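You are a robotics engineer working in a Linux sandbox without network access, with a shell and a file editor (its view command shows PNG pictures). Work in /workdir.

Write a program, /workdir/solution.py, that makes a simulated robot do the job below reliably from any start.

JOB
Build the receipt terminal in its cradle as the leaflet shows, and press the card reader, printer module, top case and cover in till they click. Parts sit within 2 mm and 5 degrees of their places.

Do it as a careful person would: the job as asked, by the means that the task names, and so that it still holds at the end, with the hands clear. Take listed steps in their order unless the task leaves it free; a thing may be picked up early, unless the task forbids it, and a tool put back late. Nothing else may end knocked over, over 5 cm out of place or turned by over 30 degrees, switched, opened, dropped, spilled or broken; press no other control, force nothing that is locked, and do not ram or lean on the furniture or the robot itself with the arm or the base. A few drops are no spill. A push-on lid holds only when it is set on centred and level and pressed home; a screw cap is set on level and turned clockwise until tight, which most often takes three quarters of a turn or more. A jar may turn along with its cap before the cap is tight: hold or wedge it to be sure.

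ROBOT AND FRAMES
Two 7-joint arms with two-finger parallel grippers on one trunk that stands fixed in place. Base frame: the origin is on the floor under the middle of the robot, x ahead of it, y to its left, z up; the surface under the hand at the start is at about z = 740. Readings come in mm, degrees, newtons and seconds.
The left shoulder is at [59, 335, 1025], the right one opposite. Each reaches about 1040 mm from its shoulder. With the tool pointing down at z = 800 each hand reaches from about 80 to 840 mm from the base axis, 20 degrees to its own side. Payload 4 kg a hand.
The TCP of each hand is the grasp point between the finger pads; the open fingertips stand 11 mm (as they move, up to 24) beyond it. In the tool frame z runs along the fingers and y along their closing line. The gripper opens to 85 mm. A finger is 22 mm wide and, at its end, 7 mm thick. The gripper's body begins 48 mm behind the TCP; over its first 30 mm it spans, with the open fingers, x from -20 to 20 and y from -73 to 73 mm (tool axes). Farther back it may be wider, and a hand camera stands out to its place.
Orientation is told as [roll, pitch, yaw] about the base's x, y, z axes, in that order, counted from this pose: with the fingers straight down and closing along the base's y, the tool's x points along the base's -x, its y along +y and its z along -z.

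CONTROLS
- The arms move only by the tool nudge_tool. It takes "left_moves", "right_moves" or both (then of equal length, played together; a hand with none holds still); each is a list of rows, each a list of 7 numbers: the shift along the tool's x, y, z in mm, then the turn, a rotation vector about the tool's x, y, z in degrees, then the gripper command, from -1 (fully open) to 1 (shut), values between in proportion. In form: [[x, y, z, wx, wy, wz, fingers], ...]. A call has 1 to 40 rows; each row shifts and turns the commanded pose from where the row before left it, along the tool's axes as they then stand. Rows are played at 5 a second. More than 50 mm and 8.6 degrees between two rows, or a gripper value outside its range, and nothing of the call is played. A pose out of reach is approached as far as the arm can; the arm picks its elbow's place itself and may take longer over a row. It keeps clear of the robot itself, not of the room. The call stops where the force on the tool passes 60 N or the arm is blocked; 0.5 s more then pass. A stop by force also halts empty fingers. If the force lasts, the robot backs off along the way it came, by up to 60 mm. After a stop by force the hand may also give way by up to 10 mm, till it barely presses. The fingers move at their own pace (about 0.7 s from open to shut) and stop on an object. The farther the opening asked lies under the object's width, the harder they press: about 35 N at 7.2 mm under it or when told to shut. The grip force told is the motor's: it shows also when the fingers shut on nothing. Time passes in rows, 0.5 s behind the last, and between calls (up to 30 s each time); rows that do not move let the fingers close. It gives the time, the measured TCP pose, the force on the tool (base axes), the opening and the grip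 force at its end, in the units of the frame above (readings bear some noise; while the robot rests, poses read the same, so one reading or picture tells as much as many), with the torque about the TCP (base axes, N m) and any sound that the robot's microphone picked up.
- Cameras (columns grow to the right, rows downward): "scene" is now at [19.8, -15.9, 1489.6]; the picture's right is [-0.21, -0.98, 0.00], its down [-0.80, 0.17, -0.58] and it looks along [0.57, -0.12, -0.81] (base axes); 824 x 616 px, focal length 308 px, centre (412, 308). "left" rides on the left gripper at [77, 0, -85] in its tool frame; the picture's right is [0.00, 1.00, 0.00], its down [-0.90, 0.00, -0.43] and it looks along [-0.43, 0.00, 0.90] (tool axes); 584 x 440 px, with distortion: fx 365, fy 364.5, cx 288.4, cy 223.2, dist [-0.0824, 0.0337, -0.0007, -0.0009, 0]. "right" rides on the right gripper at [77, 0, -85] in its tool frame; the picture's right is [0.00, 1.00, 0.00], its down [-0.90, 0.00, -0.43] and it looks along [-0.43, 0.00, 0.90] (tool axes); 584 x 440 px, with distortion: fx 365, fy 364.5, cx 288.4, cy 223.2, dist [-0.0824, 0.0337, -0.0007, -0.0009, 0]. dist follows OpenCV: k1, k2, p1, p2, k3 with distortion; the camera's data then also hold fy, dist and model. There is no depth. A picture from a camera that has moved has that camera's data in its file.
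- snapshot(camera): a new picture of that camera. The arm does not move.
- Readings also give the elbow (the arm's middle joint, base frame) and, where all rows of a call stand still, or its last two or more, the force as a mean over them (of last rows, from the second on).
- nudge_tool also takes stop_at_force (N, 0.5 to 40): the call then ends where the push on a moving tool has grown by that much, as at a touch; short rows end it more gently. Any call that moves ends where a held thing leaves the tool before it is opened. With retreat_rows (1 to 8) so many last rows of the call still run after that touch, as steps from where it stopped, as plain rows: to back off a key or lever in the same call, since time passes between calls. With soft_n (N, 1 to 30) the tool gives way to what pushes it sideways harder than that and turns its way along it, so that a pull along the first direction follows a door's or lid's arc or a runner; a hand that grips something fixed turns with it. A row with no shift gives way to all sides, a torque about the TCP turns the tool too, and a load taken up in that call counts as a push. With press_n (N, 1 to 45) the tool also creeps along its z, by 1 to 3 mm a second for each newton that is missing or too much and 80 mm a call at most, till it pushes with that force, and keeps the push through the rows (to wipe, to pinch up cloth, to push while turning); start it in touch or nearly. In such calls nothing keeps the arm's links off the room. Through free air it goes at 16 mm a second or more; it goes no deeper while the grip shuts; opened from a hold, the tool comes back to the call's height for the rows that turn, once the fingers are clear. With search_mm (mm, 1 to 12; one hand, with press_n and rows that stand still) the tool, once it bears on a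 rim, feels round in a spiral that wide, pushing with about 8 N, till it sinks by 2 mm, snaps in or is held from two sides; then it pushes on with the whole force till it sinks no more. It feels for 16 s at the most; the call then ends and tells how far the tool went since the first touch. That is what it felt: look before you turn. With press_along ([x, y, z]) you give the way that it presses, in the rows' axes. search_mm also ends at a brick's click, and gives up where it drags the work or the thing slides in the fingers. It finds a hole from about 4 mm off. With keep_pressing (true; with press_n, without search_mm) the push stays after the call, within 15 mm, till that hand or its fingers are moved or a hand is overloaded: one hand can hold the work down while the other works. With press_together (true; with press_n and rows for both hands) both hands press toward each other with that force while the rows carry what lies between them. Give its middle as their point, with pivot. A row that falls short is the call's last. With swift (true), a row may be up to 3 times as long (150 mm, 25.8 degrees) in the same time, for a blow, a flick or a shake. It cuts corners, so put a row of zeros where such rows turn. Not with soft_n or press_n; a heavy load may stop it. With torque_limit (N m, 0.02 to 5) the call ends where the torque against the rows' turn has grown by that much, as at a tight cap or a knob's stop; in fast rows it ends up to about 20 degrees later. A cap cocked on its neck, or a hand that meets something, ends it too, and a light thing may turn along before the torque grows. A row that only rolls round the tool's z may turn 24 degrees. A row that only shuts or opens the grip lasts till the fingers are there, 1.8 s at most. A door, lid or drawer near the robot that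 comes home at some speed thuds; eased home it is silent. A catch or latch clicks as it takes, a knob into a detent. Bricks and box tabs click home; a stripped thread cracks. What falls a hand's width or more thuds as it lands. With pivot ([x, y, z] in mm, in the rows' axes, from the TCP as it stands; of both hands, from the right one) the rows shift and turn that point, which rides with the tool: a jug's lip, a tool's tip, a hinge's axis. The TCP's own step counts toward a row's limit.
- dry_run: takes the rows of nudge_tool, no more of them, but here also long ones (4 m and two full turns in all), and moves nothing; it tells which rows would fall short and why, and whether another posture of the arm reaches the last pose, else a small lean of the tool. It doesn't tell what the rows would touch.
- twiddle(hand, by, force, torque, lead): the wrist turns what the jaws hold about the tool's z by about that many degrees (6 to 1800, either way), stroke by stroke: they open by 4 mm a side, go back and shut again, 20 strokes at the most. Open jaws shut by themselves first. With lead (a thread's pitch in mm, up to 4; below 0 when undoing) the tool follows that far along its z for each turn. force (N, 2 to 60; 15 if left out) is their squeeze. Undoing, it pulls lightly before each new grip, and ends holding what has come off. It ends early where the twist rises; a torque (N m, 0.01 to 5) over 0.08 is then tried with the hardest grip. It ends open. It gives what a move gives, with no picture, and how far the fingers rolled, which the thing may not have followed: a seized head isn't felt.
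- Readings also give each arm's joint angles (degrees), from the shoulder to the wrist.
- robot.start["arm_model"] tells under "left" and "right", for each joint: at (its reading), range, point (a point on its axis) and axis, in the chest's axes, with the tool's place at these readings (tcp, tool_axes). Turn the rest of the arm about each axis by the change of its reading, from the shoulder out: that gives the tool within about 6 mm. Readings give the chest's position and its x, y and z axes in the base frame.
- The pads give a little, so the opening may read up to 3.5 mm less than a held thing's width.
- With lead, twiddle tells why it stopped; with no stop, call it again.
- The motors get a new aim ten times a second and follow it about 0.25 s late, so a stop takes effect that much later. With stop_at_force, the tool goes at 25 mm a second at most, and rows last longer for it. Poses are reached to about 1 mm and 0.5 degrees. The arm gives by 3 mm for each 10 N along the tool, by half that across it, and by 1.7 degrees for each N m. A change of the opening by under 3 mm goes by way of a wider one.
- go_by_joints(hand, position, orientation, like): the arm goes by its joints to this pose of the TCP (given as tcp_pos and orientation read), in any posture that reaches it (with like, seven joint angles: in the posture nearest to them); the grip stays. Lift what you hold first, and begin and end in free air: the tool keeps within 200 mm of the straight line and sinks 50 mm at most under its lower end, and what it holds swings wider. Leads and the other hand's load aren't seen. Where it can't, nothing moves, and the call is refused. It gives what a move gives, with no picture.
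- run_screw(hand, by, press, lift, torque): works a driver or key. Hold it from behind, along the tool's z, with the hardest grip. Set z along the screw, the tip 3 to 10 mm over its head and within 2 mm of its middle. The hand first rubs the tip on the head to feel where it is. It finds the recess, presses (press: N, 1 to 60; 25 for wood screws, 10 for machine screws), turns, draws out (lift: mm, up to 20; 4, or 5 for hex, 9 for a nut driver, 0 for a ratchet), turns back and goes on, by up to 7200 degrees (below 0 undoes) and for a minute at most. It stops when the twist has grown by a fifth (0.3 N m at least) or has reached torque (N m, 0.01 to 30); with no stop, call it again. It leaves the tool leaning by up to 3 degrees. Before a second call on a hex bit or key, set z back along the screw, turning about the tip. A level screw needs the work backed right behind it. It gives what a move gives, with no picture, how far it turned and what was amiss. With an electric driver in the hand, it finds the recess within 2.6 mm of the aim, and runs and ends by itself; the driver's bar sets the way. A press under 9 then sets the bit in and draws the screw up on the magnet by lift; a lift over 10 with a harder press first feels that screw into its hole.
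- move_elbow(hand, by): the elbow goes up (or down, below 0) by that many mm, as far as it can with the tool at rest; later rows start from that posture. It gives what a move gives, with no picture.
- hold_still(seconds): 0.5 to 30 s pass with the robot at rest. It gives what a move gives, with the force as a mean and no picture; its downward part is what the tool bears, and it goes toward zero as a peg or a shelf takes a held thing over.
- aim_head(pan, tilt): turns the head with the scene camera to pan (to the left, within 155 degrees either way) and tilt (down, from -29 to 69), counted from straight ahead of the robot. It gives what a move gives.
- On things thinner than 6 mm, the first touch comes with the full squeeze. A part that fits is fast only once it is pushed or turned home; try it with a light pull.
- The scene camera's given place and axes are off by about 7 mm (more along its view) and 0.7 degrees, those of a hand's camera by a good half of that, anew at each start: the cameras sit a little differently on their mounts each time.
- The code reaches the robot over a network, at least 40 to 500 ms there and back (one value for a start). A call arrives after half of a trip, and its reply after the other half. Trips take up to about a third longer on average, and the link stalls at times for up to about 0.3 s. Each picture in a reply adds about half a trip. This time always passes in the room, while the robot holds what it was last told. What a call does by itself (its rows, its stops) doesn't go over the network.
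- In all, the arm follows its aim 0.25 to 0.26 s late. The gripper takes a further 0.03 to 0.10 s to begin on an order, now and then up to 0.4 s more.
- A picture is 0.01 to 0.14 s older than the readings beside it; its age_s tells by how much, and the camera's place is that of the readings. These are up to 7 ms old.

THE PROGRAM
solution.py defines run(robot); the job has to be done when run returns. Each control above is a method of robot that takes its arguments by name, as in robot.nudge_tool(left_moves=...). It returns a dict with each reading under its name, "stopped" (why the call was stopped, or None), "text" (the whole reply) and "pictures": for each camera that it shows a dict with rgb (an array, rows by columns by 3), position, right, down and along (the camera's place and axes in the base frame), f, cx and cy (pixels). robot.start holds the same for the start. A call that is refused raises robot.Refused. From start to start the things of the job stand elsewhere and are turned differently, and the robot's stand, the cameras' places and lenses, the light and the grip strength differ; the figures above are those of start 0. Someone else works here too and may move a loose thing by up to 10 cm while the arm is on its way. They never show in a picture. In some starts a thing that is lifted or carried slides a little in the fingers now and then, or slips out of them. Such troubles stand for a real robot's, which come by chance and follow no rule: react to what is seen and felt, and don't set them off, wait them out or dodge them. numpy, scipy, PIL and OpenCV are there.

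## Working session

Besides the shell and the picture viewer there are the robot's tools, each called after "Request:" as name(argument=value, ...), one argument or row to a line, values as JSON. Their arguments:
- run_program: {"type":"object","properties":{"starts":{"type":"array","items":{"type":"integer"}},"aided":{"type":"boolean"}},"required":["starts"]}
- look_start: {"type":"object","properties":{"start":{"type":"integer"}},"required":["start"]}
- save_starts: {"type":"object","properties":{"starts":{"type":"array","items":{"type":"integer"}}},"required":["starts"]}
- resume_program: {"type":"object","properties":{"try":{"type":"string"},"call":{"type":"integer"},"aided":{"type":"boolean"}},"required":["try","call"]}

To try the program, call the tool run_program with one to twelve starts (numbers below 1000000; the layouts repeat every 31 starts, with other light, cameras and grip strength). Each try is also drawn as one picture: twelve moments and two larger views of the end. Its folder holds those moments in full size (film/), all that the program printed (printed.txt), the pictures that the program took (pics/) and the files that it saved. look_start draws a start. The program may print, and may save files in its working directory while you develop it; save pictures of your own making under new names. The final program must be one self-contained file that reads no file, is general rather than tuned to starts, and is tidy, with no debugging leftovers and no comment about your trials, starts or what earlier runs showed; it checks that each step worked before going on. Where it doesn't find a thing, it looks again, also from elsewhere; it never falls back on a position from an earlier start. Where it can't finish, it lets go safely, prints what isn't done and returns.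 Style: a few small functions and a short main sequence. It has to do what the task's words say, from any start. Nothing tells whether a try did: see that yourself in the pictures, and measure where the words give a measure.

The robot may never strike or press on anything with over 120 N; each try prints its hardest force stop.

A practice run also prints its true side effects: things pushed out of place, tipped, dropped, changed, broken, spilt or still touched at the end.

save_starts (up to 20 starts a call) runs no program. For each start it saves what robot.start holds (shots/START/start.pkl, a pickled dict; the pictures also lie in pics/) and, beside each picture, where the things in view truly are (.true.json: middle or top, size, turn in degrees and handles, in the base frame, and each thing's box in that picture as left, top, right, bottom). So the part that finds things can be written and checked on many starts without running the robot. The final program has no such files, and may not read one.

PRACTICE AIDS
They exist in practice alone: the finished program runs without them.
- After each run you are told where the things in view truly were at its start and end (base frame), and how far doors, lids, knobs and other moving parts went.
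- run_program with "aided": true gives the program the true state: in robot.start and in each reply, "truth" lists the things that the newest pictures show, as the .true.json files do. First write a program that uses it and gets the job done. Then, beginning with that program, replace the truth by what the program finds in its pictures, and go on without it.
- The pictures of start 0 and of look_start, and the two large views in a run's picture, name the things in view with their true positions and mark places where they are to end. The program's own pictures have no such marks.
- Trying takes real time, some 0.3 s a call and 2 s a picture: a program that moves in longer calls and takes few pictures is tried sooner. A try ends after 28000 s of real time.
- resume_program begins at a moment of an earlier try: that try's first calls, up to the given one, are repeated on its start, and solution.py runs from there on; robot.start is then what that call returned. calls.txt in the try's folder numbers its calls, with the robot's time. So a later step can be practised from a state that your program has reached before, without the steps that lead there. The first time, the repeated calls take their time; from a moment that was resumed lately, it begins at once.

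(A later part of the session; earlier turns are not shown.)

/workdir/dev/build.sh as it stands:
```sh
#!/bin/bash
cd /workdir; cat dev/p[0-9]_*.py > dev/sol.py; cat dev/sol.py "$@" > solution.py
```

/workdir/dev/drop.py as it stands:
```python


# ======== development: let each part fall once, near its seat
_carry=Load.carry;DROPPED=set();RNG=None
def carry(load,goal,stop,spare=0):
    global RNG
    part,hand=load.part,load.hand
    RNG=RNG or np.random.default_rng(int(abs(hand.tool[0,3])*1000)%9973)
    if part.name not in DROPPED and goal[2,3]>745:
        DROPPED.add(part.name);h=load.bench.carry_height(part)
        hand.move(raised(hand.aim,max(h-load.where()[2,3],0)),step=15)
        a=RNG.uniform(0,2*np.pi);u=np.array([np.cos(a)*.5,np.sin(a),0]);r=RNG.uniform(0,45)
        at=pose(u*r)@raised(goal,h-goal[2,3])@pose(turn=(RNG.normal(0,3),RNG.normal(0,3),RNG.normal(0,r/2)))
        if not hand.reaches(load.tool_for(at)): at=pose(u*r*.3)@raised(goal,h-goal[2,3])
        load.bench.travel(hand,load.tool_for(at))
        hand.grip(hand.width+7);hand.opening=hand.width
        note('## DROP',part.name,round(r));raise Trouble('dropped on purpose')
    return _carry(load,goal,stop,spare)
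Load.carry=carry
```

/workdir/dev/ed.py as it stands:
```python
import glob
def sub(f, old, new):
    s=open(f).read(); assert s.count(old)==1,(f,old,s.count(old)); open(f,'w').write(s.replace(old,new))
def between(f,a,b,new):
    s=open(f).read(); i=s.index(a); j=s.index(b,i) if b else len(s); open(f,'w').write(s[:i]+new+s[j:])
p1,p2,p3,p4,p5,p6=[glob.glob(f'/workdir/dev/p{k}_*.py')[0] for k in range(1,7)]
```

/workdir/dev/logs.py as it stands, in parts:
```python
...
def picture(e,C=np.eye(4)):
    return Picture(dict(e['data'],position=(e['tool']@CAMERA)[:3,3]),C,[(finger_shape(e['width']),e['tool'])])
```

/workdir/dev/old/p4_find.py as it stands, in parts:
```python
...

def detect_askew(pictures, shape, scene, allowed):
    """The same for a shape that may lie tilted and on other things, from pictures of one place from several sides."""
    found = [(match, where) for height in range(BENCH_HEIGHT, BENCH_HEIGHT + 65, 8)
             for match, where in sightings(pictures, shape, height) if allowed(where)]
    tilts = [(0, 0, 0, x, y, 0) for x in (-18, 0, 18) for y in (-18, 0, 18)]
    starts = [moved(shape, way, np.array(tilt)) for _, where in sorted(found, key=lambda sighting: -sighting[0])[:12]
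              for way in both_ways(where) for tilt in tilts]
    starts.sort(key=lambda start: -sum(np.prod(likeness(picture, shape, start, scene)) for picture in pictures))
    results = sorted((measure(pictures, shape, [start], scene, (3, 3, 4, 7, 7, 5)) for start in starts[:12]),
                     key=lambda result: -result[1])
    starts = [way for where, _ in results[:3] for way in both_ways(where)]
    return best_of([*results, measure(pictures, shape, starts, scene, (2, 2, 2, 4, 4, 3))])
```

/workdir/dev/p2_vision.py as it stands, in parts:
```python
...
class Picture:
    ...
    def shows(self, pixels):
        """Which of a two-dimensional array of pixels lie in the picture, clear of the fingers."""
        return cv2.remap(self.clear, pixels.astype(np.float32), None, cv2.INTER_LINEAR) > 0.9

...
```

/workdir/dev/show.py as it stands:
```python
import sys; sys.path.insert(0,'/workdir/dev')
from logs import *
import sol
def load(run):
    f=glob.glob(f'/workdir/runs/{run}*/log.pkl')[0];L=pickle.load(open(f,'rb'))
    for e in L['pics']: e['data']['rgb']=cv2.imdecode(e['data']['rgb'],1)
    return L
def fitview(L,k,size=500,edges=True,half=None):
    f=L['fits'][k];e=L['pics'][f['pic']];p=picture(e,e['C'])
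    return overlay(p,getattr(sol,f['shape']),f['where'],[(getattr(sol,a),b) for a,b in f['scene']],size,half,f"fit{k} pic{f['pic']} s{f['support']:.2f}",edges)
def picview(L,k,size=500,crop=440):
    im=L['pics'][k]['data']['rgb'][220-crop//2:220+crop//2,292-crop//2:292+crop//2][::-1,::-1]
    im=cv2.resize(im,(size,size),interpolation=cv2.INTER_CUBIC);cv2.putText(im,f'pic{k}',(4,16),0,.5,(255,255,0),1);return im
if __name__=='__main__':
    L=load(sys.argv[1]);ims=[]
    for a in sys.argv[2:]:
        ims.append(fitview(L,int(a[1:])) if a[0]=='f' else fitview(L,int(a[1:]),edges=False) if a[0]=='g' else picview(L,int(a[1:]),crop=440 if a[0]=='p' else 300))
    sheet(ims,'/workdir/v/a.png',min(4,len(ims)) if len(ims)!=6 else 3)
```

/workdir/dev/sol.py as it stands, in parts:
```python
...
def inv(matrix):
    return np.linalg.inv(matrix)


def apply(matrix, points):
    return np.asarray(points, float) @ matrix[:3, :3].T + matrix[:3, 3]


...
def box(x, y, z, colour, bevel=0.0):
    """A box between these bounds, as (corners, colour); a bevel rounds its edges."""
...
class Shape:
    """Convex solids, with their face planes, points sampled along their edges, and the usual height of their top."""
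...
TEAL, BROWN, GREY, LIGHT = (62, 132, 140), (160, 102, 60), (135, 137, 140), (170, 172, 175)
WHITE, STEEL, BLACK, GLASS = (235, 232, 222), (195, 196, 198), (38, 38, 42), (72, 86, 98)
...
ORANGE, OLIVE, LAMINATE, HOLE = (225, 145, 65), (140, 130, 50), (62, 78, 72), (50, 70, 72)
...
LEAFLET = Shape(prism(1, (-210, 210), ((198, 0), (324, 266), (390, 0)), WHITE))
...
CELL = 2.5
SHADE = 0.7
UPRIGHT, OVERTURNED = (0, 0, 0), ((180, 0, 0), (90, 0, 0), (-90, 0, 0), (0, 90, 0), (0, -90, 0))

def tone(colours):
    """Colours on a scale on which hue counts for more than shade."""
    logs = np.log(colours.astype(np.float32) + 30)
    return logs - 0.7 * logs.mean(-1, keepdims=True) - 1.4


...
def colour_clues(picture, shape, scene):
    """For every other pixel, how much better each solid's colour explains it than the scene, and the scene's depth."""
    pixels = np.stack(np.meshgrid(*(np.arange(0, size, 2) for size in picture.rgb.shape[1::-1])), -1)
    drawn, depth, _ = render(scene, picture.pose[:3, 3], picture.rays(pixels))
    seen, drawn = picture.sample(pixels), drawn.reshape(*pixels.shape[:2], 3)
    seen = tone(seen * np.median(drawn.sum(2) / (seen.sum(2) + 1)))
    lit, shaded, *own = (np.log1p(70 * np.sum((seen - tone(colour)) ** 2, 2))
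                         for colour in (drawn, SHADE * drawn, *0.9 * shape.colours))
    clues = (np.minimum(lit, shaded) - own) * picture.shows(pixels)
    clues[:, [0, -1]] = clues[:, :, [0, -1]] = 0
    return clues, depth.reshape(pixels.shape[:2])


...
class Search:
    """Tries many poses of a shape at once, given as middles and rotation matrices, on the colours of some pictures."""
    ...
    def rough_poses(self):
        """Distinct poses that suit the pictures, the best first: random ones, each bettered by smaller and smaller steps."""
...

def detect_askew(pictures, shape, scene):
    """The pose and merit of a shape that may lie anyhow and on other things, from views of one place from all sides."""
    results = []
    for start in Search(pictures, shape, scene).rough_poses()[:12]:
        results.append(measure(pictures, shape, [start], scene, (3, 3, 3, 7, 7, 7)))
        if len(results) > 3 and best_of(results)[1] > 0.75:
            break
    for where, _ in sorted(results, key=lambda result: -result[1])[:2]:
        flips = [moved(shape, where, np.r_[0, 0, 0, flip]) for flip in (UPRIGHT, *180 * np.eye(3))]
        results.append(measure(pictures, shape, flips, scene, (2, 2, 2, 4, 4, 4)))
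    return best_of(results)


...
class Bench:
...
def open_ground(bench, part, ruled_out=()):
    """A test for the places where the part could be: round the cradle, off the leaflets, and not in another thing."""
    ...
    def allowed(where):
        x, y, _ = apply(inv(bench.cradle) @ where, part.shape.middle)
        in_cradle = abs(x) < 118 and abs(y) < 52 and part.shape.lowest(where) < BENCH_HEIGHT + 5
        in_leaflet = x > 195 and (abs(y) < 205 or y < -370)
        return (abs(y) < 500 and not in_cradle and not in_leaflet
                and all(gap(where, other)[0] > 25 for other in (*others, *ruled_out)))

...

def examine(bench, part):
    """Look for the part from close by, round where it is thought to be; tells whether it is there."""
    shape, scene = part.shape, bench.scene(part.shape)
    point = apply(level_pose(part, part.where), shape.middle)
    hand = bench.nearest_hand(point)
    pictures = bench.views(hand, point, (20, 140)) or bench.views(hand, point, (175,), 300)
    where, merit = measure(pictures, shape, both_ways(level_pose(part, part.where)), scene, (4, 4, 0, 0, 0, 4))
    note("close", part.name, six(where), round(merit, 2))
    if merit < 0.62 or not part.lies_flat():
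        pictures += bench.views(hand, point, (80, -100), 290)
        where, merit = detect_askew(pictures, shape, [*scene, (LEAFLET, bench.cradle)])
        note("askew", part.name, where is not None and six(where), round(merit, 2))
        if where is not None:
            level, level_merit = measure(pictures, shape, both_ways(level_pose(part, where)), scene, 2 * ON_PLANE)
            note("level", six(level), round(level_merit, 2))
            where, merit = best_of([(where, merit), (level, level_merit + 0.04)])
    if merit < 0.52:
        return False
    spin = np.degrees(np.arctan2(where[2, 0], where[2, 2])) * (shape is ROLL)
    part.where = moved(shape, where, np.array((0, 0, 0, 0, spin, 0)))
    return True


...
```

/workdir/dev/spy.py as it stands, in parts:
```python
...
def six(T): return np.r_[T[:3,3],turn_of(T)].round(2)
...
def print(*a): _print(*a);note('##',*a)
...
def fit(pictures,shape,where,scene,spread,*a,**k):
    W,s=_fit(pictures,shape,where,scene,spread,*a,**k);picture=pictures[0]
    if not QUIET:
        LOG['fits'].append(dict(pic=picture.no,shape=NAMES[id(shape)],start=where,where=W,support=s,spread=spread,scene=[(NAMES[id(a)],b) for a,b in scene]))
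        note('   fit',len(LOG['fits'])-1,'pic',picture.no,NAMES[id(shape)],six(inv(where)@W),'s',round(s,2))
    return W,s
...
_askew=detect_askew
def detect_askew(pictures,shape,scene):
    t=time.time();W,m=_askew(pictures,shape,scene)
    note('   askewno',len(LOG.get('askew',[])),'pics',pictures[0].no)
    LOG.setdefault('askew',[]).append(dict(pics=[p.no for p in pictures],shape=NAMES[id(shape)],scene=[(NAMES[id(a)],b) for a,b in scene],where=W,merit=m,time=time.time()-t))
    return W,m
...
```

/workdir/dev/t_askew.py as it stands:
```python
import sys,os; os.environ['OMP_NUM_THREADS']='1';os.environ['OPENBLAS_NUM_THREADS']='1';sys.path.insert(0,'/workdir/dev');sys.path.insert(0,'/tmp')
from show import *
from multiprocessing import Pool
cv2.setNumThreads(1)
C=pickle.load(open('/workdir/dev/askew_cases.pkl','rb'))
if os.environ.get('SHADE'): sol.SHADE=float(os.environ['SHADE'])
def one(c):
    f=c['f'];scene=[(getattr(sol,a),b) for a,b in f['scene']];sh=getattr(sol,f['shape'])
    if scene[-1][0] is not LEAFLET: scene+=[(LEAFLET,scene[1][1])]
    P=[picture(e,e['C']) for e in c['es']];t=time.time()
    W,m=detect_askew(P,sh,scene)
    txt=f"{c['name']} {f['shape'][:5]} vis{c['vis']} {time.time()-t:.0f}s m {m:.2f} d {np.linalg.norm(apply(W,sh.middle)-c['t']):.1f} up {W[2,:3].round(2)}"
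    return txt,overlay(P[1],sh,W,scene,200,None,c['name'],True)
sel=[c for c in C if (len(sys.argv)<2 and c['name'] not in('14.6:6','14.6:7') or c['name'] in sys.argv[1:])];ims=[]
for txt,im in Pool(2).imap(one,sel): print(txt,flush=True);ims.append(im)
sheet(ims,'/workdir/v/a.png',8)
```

View /workdir/v/a.png

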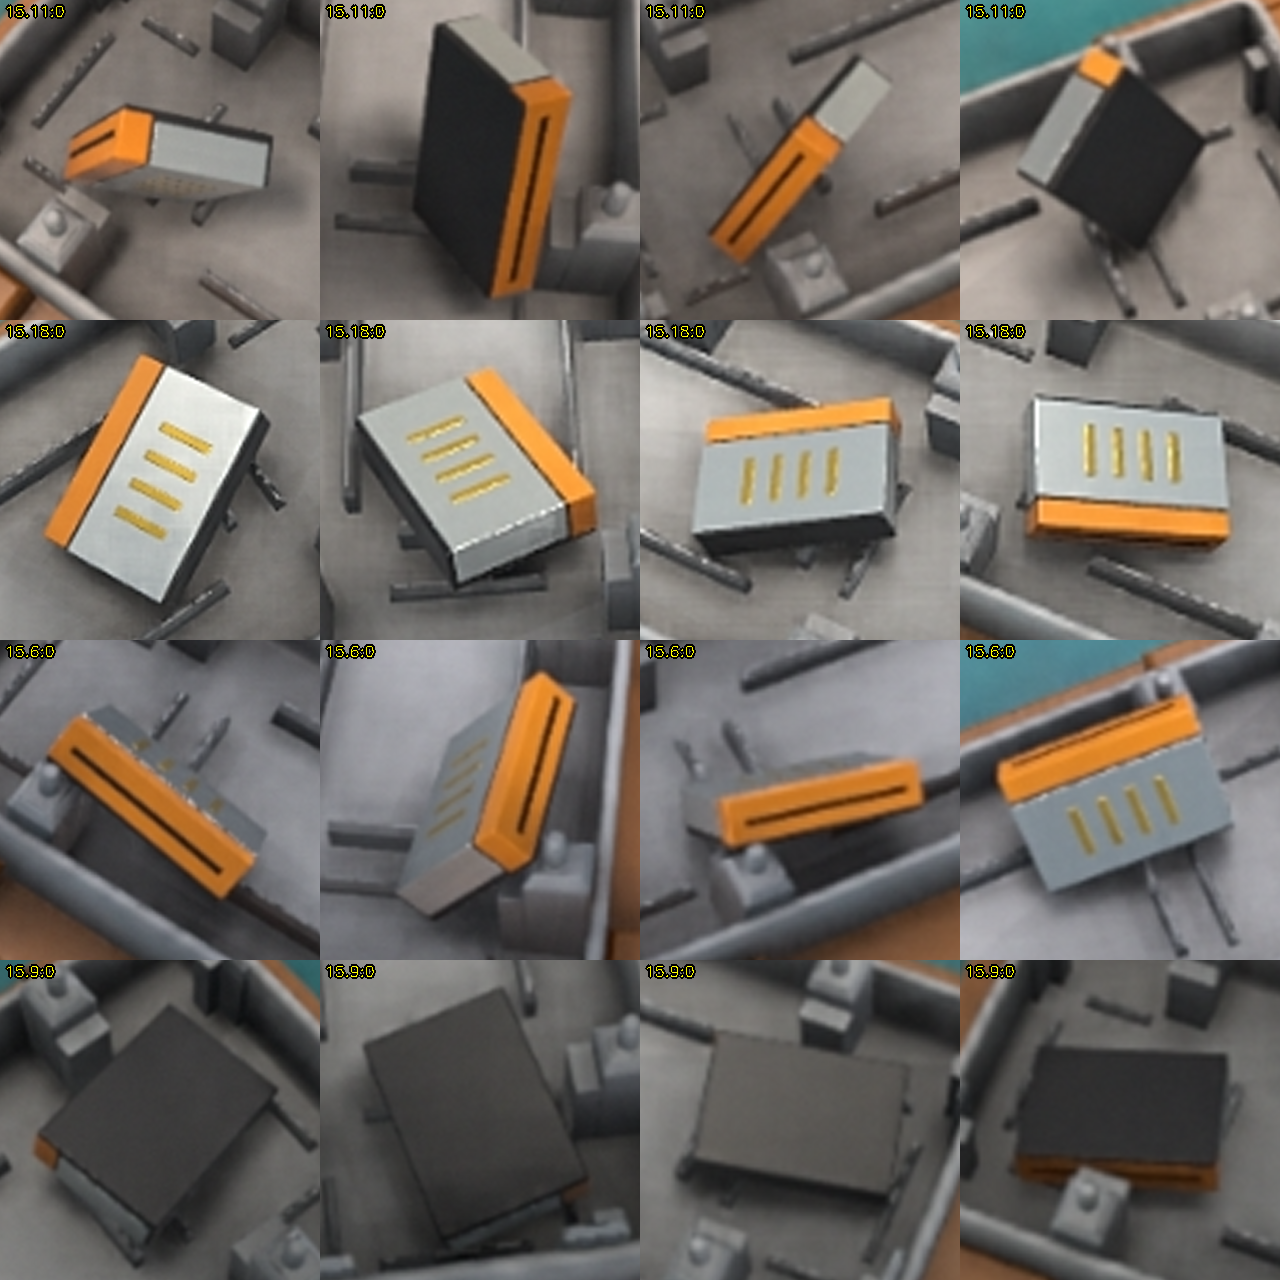

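```bash
cd /workdir; PYTHONPATH=dev python - <<'E'
from ed import *
between(p1,'READER = Shape(','BATTERY = Shape(','''READER = Shape(
    box((-8, 13), (-20, 20), (0.6, 9.7), STEEL),
    box((13, 14), (-20, 20), (0.6, 9.5), BLACK),
    box((-14, 14), (-20, 20), (0, 0.6), BLACK),
    box((-14, -8), (-20, 20), (0.6, 9.7), ORANGE),
    box((-14.1, -14), (-17, 17), (4.3, 5.8), BLACK))
''')
E
bash dev/build.sh dev/spy.py
cat > /tmp/rf.py <<'E'
import sys,os; os.environ['OMP_NUM_THREADS']='1';sys.path.insert(0,'/workdir/dev')
from show import *
name=sys.argv[1]
for r in sys.argv[2:]:
    L=load(r);out=[]
    for k,f in enumerate(L['fits']):
        if f['shape']==name and f['support']>.45:
            e=L['pics'][f['pic']];p=picture(e,e['C']);sc=[(getattr(sol,a),b) for a,b in f['scene']];sh=getattr(sol,name)
            W,s=fit([p],sh,f['start'],sc,f['spread']);d=six(inv(f['where'])@W)
            out.append(f"{np.abs(d[:2]).max():.1f},{d[2]:.1f},{np.abs(d[3:]).max():.1f} s{s-f['support']:+.2f}")
    print(r,' | '.join(out))
E
python /tmp/rf.py READER 013_start32 013_start33 013_start35 013_start41 & python dev/t_askew.py 15.6:0 15.9:0 15.11:0 15.18:0 14.6:0; wait; SHADE=0.85 python dev/t_askew.py 15.6:0 15.9:0;SHADE=1 python dev/t_askew.py 15.6:0 15.9:0
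```

```text
013_start32 0.1,0.0,0.3 s+0.01 | 6.1,0.0,0.5 s-0.26 | 0.0,0.0,0.2 s+0.05 | 0.1,0.0,0.0 s-0.11 | 0.2,-0.0,0.8 s-0.10 | 0.8,-0.3,0.7 s-0.11 | 5.3,-3.2,2.5 s+0.01 | 0.1,0.0,0.1 s-0.20 | 0.0,0.0,0.0 s+0.01 | 6.1,0.0,0.0 s-0.11 | 0.0,0.0,0.1 s-0.08 | 0.1,0.0,0.1 s-0.09 | 0.1,-0.1,0.4 s-0.10 | 0.0,-0.1,0.2 s-0.04 | 0.0,-0.1,0.4 s-0.05 | 0.1,0.0,0.1 s-0.03 | 0.1,0.0,0.1 s-0.01
013_start33 0.2,0.0,0.0 s-0.06 | 6.2,0.0,0.3 s-0.08 | 0.1,0.0,0.2 s-0.08 | 0.1,0.0,0.1 s-0.06 | 0.0,-0.2,0.3 s-0.09 | 0.1,0.0,0.2 s-0.05 | 0.1,0.1,0.2 s-0.04 | 0.2,-0.0,0.1 s-0.10 | 0.1,0.0,0.0 s-0.03
013_start35 0.1,0.0,0.0 s+0.02 | 6.3,0.0,0.1 s-0.00 | 0.0,0.0,0.0 s-0.08 | 0.1,0.0,0.0 s-0.04 | 0.1,-0.1,0.3 s-0.10 | 0.2,0.1,0.2 s-0.08 | 0.2,0.1,0.2 s-0.08 | 0.1,0.0,0.1 s-0.07 | 0.1,0.0,0.1 s-0.05
013_start41 0.0,0.0,0.1 s-0.00 | 0.1,0.0,0.1 s-0.19 | 0.0,0.0,0.0 s-0.05 | 0.1,0.0,0.0 s-0.03 | 0.2,0.0,0.2 s-0.12 | 0.2,0.1,0.1 s-0.07 | 0.1,0.0,0.1 s-0.05 | 0.1,0.0,0.0 s-0.06 | 0.1,0.0,0.0 s-0.01
14.6:0 READE vis4 19s m 0.79 d 0.8 up [ 0.01 -0.    1.  ]
15.11:0 READE vis4 21s m 0.81 d 1.1 up [-0.35  0.91 -0.21]
15.18:0 READE vis4 17s m 0.87 d 1.1 up [0.11 0.2  0.97]
15.6:0 READE vis4 18s m 0.69 d 2.0 up [-0.83  0.12  0.55]
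15.9:0 READE vis4 12s m -0.03 d 195.8 up [ 0.89 -0.43 -0.16]
15.6:0 READE vis4 16s m 0.67 d 0.9 up [-0.74  0.14  0.66]
15.9:0 READE vis4 12s m -0.02 d 190.5 up [ 0.17 -0.29  0.94]
15.6:0 READE vis4 16s m 0.68 d 2.0 up [-0.83  0.15  0.54]
15.9:0 READE vis4 16s m 0.55 d 1.4 up [-0.06  0.12 -0.99]
```

```bash
cd /workdir; PYTHONPATH=dev python - <<'E'
from ed import *
between(p1,'READER = Shape(','BATTERY = Shape(','''READER = Shape(
    box((-8, 13), (-20, 20), (0.4, 9.5), GREY),
    box((-7.7, 13), (-20, 20), (9.5, 9.7), STEEL),
    box((13, 14), (-20, 20), (0.4, 9.5), BLACK),
    box((-14, 14), (-20, 20), (0, 0.4), BLACK),
    box((-14, -8), (-20, 20), (0.4, 9.7), ORANGE),
    box((-14.1, -14), (-17, 17), (4.3, 5.8), BLACK))
''')
E
bash dev/build.sh dev/spy.py
python /tmp/rf.py READER 013_start32 013_start33 013_start35 013_start41 & SHADE=1 python dev/t_askew.py ; wait
```

```text
013_start32 0.0,0.0,0.1 s-0.00 | 0.0,0.0,0.0 s+0.01 | 0.0,0.0,0.1 s+0.02 | 0.1,0.0,0.0 s+0.02 | 0.6,0.5,0.7 s+0.09 | 0.0,0.2,0.6 s+0.01 | 0.2,0.0,0.6 s-0.00 | 0.0,0.0,0.0 s-0.03 | 0.0,0.0,0.0 s+0.01 | 0.0,0.0,0.0 s+0.02 | 0.0,0.0,0.1 s-0.02 | 0.0,-0.0,0.1 s-0.02 | 0.0,0.0,0.0 s-0.01 | 0.1,0.1,0.1 s-0.01 | 0.1,0.1,0.1 s-0.01 | 0.0,0.0,0.1 s+0.02 | 0.0,0.0,0.0 s+0.02
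013_start33 0.1,0.0,0.1 s+0.00 | 0.0,0.0,0.0 s+0.04 | 0.0,0.0,0.2 s+0.01 | 0.0,0.0,0.1 s+0.01 | 0.1,0.1,0.1 s+0.01 | 0.2,0.2,0.1 s+0.00 | 0.2,0.2,0.4 s+0.02 | 0.1,-0.0,0.1 s-0.02 | 0.0,0.0,0.1 s-0.00
013_start35 0.0,0.0,0.0 s-0.00 | 0.0,0.0,0.0 s-0.11 | 0.0,0.0,0.1 s-0.01 | 0.0,0.0,0.0 s-0.01 | 0.1,0.1,0.1 s-0.03 | 0.2,0.3,0.2 s+0.00 | 0.3,0.4,0.3 s+0.00 | 0.0,0.0,0.1 s+0.01 | 0.1,0.0,0.1 s-0.01
013_start41 0.0,0.0,0.1 s+0.02 | 0.1,0.0,0.1 s+0.03 | 0.0,0.0,0.1 s-0.01 | 0.0,0.0,0.0 s-0.02 | 0.1,0.2,0.1 s-0.04 | 0.2,0.2,0.1 s-0.01 | 0.2,0.2,0.2 s-0.02 | 0.0,0.0,0.0 s-0.05 | 0.0,0.0,0.0 s+0.01
14.11:0 READE vis4 18s m 0.85 d 0.5 up [0.   0.01 1.  ]
14.11:1 BATTE vis4 18s m 0.70 d 0.5 up [ 0.06 -0.98  0.17]
14.11:2 BATTE vis1 10s m 0.21 d 357.9 up [-0.77  0.04  0.63]
14.11:4 BATTE vis0 13s m 0.18 d 440.7 up [ 0.   -0.94  0.34]
14.6:0 READE vis4 17s m 0.83 d 0.9 up [0.01 0.   1.  ]
15.11:0 READE vis4 13s m 0.81 d 1.2 up [-0.34  0.92 -0.21]
15.18:0 READE vis4 15s m 0.88 d 1.0 up [0.1  0.2  0.97]
15.18:1 BATTE vis4 13s m 0.84 d 0.8 up [-0.12  0.01  0.99]
15.18:2 BATTE vis3 13s m 0.63 d 21.8 up [-0.35  0.17  0.92]
15.18:3 BOARD vis4 17s m 0.73 d 1.0 up [0.05 0.   1.  ]
15.18:4 BOARD vis1 14s m 0.42 d 405.2 up [ 0.    0.7  -0.72]
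15.18:5 BOARD vis4 18s m 0.73 d 1.1 up [ 0.05 -0.    1.  ]
15.18:6 PRINT vis4 26s m 0.75 d 1.7 up [0.37 0.63 0.68]
15.18:7 KEYPA vis4 17s m 0.83 d 0.7 up [ 0.01 -0.1   0.99]
15.18:8 DISPL vis4 16s m 0.89 d 0.4 up [0.01 0.   1.  ]
15.18:9 DISPL vis4 17s m 0.87 d 0.3 up [-0.  0.  1.]
15.18:10 DISPL vis3 15s m 0.91 d 0.2 up [-0.    0.01  1.  ]
15.18:11 DISPL vis0 11s m 0.70 d 348.4 up [-0.02  0.   -1.  ]
15.6:0 READE vis4 25s m 0.67 d 0.9 up [-0.74  0.14  0.66]
15.6:1 BATTE vis4 20s m 0.82 d 0.7 up [-0.12 -0.01  0.99]
15.6:2 BOARD vis4 26s m 0.78 d 1.1 up [-0.01  0.26  0.97]
15.6:3 PRINT vis4 27s m 0.76 d 0.8 up [-0.21  0.    0.98]
15.6:4 KEYPA vis4 18s m 0.82 d 0.1 up [0.04 0.08 1.  ]
15.6:5 DISPL vis4 12s m 0.85 d 0.8 up [-0.01 -0.    1.  ]
15.6:6 DISPL vis4 18s m 0.82 d 0.9 up [0.01 0.1  1.  ]
15.6:7 DISPL vis4 12s m 0.83 d 0.3 up [ 0.01 -0.    1.  ]
15.6:8 DISPL vis4 12s m 0.85 d 0.8 up [ 0. -0.  1.]
15.6:9 TOP_C vis4 30s m 0.82 d 0.4 up [0.01 0.16 0.99]
15.6:10 TOP_C vis1 20s m 0.15 d 69.7 up [-0.8   0.54 -0.24]
15.6:11 ROLL vis4 18s m 0.90 d 0.8 up [ 0.85  0.51 -0.16]
15.6:12 ROLL vis4 18s m 0.89 d 0.8 up [-0.3  -0.52 -0.8 ]
15.9:0 READE vis4 16s m 0.57 d 0.9 up [-0.11  0.12 -0.99]
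```

```bash
cd /workdir; PYTHONPATH=dev python - <<'E'
from ed import *
sub(p4,"SHADE = 0.7\n","")
sub(p4,'''    lit, shaded, *own = (np.log1p(70 * np.sum((seen - tone(colour)) ** 2, 2))
                         for colour in (drawn, SHADE * drawn, *0.9 * shape.colours))
    clues = (np.minimum(lit, shaded) - own) * picture.shows(pixels)
''','''    misfits = np.log1p([70 * np.sum((seen - tone(colour)) ** 2, 2) for colour in (drawn, *0.9 * shape.colours)])
    clues = (misfits[0] - misfits[1:]) * picture.shows(pixels)
''')
sub(p4,"def detect_askew(pictures, shape, scene):","def detect_askew(pictures, shape, scene, allowed):")
sub(p4,"for start in Search(pictures, shape, scene).rough_poses()[:12]:","for start in [where for where in Search(pictures, shape, scene).rough_poses() if allowed(where)][:12]:")
sub(p5,"[*scene, (LEAFLET, bench.cradle)])","[*scene, (LEAFLET, bench.cradle)], open_ground(bench, part))")
sub('dev/spy.py','''def detect_askew(pictures,shape,scene):
    t=time.time();W,m=_askew(pictures,shape,scene)''','''def detect_askew(pictures,shape,scene,allowed):
    t=time.time();W,m=_askew(pictures,shape,scene,allowed)''')
sub('dev/t_askew.py','detect_askew(P,sh,scene)','detect_askew(P,sh,scene,lambda w:True)')
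sub(p5,"def examine(bench, part):","def examine(bench, part, again=True):")
sub(p5,'''    if merit < 0.52:
        return False
''','''    if again and merit > 0.35 and np.linalg.norm((apply(where, shape.middle) - point)[:2]) > 60:
        part.where = where
        return examine(bench, part, False)
    if merit < 0.52:
        return False
''')
E
bash dev/build.sh dev/spy.py dev/drop.py
```

```text
(no output)
```

Request:
run_program(
  starts=[6,9,11,18],
  aided=true,
)

```text
start 6: the program ran to its end; ended at 2222 s after 1004 calls; force stops 0; side effects: none; picture: runs/019_start6/film.png
truly, at the start (base frame, mm): green battery middle [599.0, 402.0, 749.0], turned -158.0 degrees; main board middle [559.0, 290.0, 757.0], turned -77.0 degrees; keypad middle [518.0, -166.0, 746.0], turned 133.0 degrees; display middle [683.0, -70.0, 745.0], turned -123.0 degrees; small paper roll middle [522.0, 128.0, 755.0], turned -168.0 degrees; card reader middle [495.0, 29.0, 745.0], turned -5.0 degrees; terminal printer module middle [714.0, 321.0, 756.0], turned 1.0 degrees; top case middle [791.0, -284.0, 756.0], turned 132.0 degrees; printer cover middle [797.0, -73.0, 757.0], turned 72.0 degrees; bottom case middle [695.0, 60.0, 765.0], turned -90.0 degrees; roll rest middle [800.0, 330.0, 744.0], turned 0.0 degrees; module nest middle [655.0, -475.0, 750.0], turned -86.0 degrees
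truly, at the end (base frame, mm): keypad middle [626.0, 60.0, 782.0], turned -90.0 degrees; display middle [691.0, 60.0, 781.0], turned 90.0 degrees; top case middle [659.0, 60.0, 786.0], turned -90.0 degrees; printer cover middle [764.0, 60.0, 788.0], turned -90.0 degrees; board rest middle [559.0, 290.0, 747.0], turned 11.0 degrees; module nest middle [655.0, -475.0, 750.0], turned -86.0 degrees; bare printer module middle [778.0, -520.0, 756.0], turned 82.0 degrees
Starting again: dropped on purpose.
Starting again: dropped on purpose.
Starting again: dropped on purpose.
Starting again: the main board has slipped out.
Starting again: dropped on purpose.
Starting again: dropped on purpose.
Starting again: dropped on purpose.
Starting again: the display is not in the fingers.
Starting again: the left hand did not get to its place (stopped in row 1 (left hand): the held thing left the tool; the commanded pose is now the measured one).
Starting again: the top case has slipped out.
Starting again: dropped on purpose.
Starting again: dropped on purpose.
Starting again: the cover has slipped out.
Starting again: dropped on purpose.
The terminal is built.

start 9: the program ran to its end; ended at 2107 s after 965 calls; force stops 0; side effects: none; picture: runs/019_start9/film.png
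truly, at the start (base frame, mm): green battery middle [447.0, 181.0, 749.0], turned -110.0 degrees; main board middle [572.0, 114.0, 757.0], turned -92.0 degrees; keypad middle [402.0, -235.0, 746.0], turned -119.0 degrees; display middle [510.0, -361.0, 745.0], turned 148.0 degrees; small paper roll middle [552.0, 239.0, 755.0], turned -57.0 degrees; card reader middle [430.0, 51.0, 745.0], turned 161.0 degrees; terminal printer module middle [669.0, 17.0, 756.0], turned -40.0 degrees; top case middle [648.0, -370.0, 756.0], turned -169.0 degrees; printer cover middle [689.0, -220.0, 757.0], turned -159.0 degrees; board rest middle [572.0, 114.0, 747.0], turned -4.0 degrees; roll rest middle [700.0, 180.0, 744.0], turned 0.0 degrees; bottom case middle [595.0, -90.0, 765.0], turned -90.0 degrees; yellow display cloth middle [815.0, 365.0, 754.0]
truly, at the end (base frame, mm): keypad middle [527.0, -90.0, 782.0], turned -90.0 degrees; display middle [592.0, -90.0, 781.0], turned -90.0 degrees; top case middle [559.0, -90.0, 786.0], turned -90.0 degrees; printer cover middle [665.0, -89.0, 788.0], turned -89.0 degrees; module nest middle [555.0, -625.0, 750.0], turned -86.0 degrees; bare printer module middle [678.0, -670.0, 756.0], turned 82.0 degrees; board rest middle [572.0, 114.0, 747.0], turned -4.0 degrees; bottom case middle [595.0, -90.0, 765.0], turned -90.0 degrees
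Starting again: dropped on purpose.
Starting again: dropped on purpose.
Starting again: dropped on purpose.
Starting again: dropped on purpose.
Starting again: dropped on purpose.
Starting again: dropped on purpose.
Starting again: the display has slipped out.
Starting again: dropped on purpose.
Starting again: the top case has slipped out.
Starting again: dropped on purpose.
Starting again: dropped on purpose.
Starting again: the cover has slipped out.
The terminal is built.

start 11: the program ran to its end; ended at 1802 s after 811 calls; force stops 0; side effects: none; picture: runs/019_start11/film.png
truly, at the start (base frame, mm): green battery middle [727.0, 174.0, 749.0], turned -84.0 degrees; main board middle [468.0, 279.0, 757.0], turned -74.0 degrees; keypad middle [463.0, -78.0, 746.0], turned -15.0 degrees; display middle [399.0, 144.0, 745.0], turned -149.0 degrees; small paper roll middle [611.0, 358.0, 755.0], turned 171.0 degrees; card reader middle [597.0, -59.0, 745.0], turned 81.0 degrees; terminal printer module middle [635.0, 239.0, 756.0], turned -97.0 degrees; top case middle [387.0, -223.0, 756.0], turned 137.0 degrees; printer cover middle [701.0, -182.0, 757.0], turned 172.0 degrees; bottom case middle [595.0, 60.0, 765.0], turned -90.0 degrees; roll rest middle [700.0, 330.0, 744.0], turned 0.0 degrees; terminal leaflet middle [889.0, 60.0, 873.0], turned -90.0 degrees; pink display cloth middle [844.0, -262.0, 760.0]
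truly, at the end (base frame, mm): keypad middle [527.0, 61.0, 782.0], turned -90.0 degrees; display middle [591.0, 61.0, 781.0], turned -90.0 degrees; top case middle [559.0, 61.0, 786.0], turned -90.0 degrees; printer cover middle [664.0, 61.0, 788.0], turned -90.0 degrees; module nest middle [555.0, -475.0, 750.0], turned -86.0 degrees; board rest middle [468.0, 279.0, 747.0], turned 14.0 degrees; bare printer module middle [678.0, -520.0, 756.0], turned 82.0 degrees; roll rest middle [700.0, 330.0, 744.0], turned 0.0 degrees
Starting again: dropped on purpose.
Starting again: dropped on purpose.
Starting again: dropped on purpose.
Starting again: dropped on purpose.
Starting again: dropped on purpose.
Starting again: the keypad is not in the fingers.
Starting again: dropped on purpose.
Starting again: dropped on purpose.
Starting again: dropped on purpose.
Starting again: dropped on purpose.
The terminal is built.

start 18: the program ran to its end; ended at 2662 s after 1057 calls; force stops 0; side effects: none; picture: runs/019_start18/film.png
truly, at the start (base frame, mm): green battery middle [529.0, 94.0, 749.0], turned 123.0 degrees; main board middle [565.0, 175.0, 757.0], turned -88.0 degrees; keypad middle [422.0, -166.0, 746.0], turned -39.0 degrees; display middle [558.0, -186.0, 745.0], turned -131.0 degrees; small paper roll middle [530.0, 308.0, 755.0], turned -147.0 degrees; card reader middle [368.0, -39.0, 745.0], turned 74.0 degrees; terminal printer module middle [718.0, 140.0, 756.0], turned -157.0 degrees; top case middle [511.0, -345.0, 756.0], turned -79.0 degrees; printer cover middle [683.0, -270.0, 757.0], turned 120.0 degrees; bottom case middle [595.0, -40.0, 765.0], turned -90.0 degrees; board rest middle [565.0, 175.0, 747.0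], turned 0.0 degrees
truly, at the end (base frame, mm): keypad middle [528.0, -39.0, 782.0], turned -90.0 degrees; display middle [593.0, -39.0, 781.0], turned -89.0 degrees; small paper roll middle [674.0, -41.0, 770.0], turned 90.0 degrees; terminal printer module middle [665.0, -40.0, 767.0], turned -90.0 degrees; top case middle [560.0, -40.0, 786.0], turned -90.0 degrees; printer cover middle [683.0, -270.0, 757.0], turned 120.0 degrees; module nest middle [555.0, -575.0, 750.0], turned -86.0 degrees; board rest middle [565.0, 175.0, 747.0], turned 0.0 degrees; bare printer module middle [678.0, -620.0, 756.0], turned 82.0 degrees; roll rest middle [700.0, 230.0, 744.0], turned 0.0 degrees
Starting again: dropped on purpose.
Starting again: dropped on purpose.
Starting again: the battery has slipped out.
Starting again: dropped on purpose.
Starting again: the main board has slipped out.
Starting again: the printer module is not in the fingers.
Starting again: dropped on purpose.
Starting again: dropped on purpose.
Starting again: dropped on purpose.
Starting again: dropped on purpose.
Starting again: dropped on purpose.
Starting again: the fingers met something at the paper roll.
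Starting again: the fingers met something at the paper roll.
Starting again: the fingers met something at the paper roll.
Starting again: the fingers met something at the paper roll.
Starting again: the fingers met something at the paper roll.
Starting again: the fingers met something at the paper roll.
Starting again: the fingers met something at the paper roll.
Starting again: the fingers met something at the paper roll.
Starting again: the fingers met something at the paper roll.
Starting again: the fingers met something at the paper roll.
Starting again: the fingers met something at the paper roll.
Stopped: the paper roll did not go in. Not done: paper roll, cover.
```

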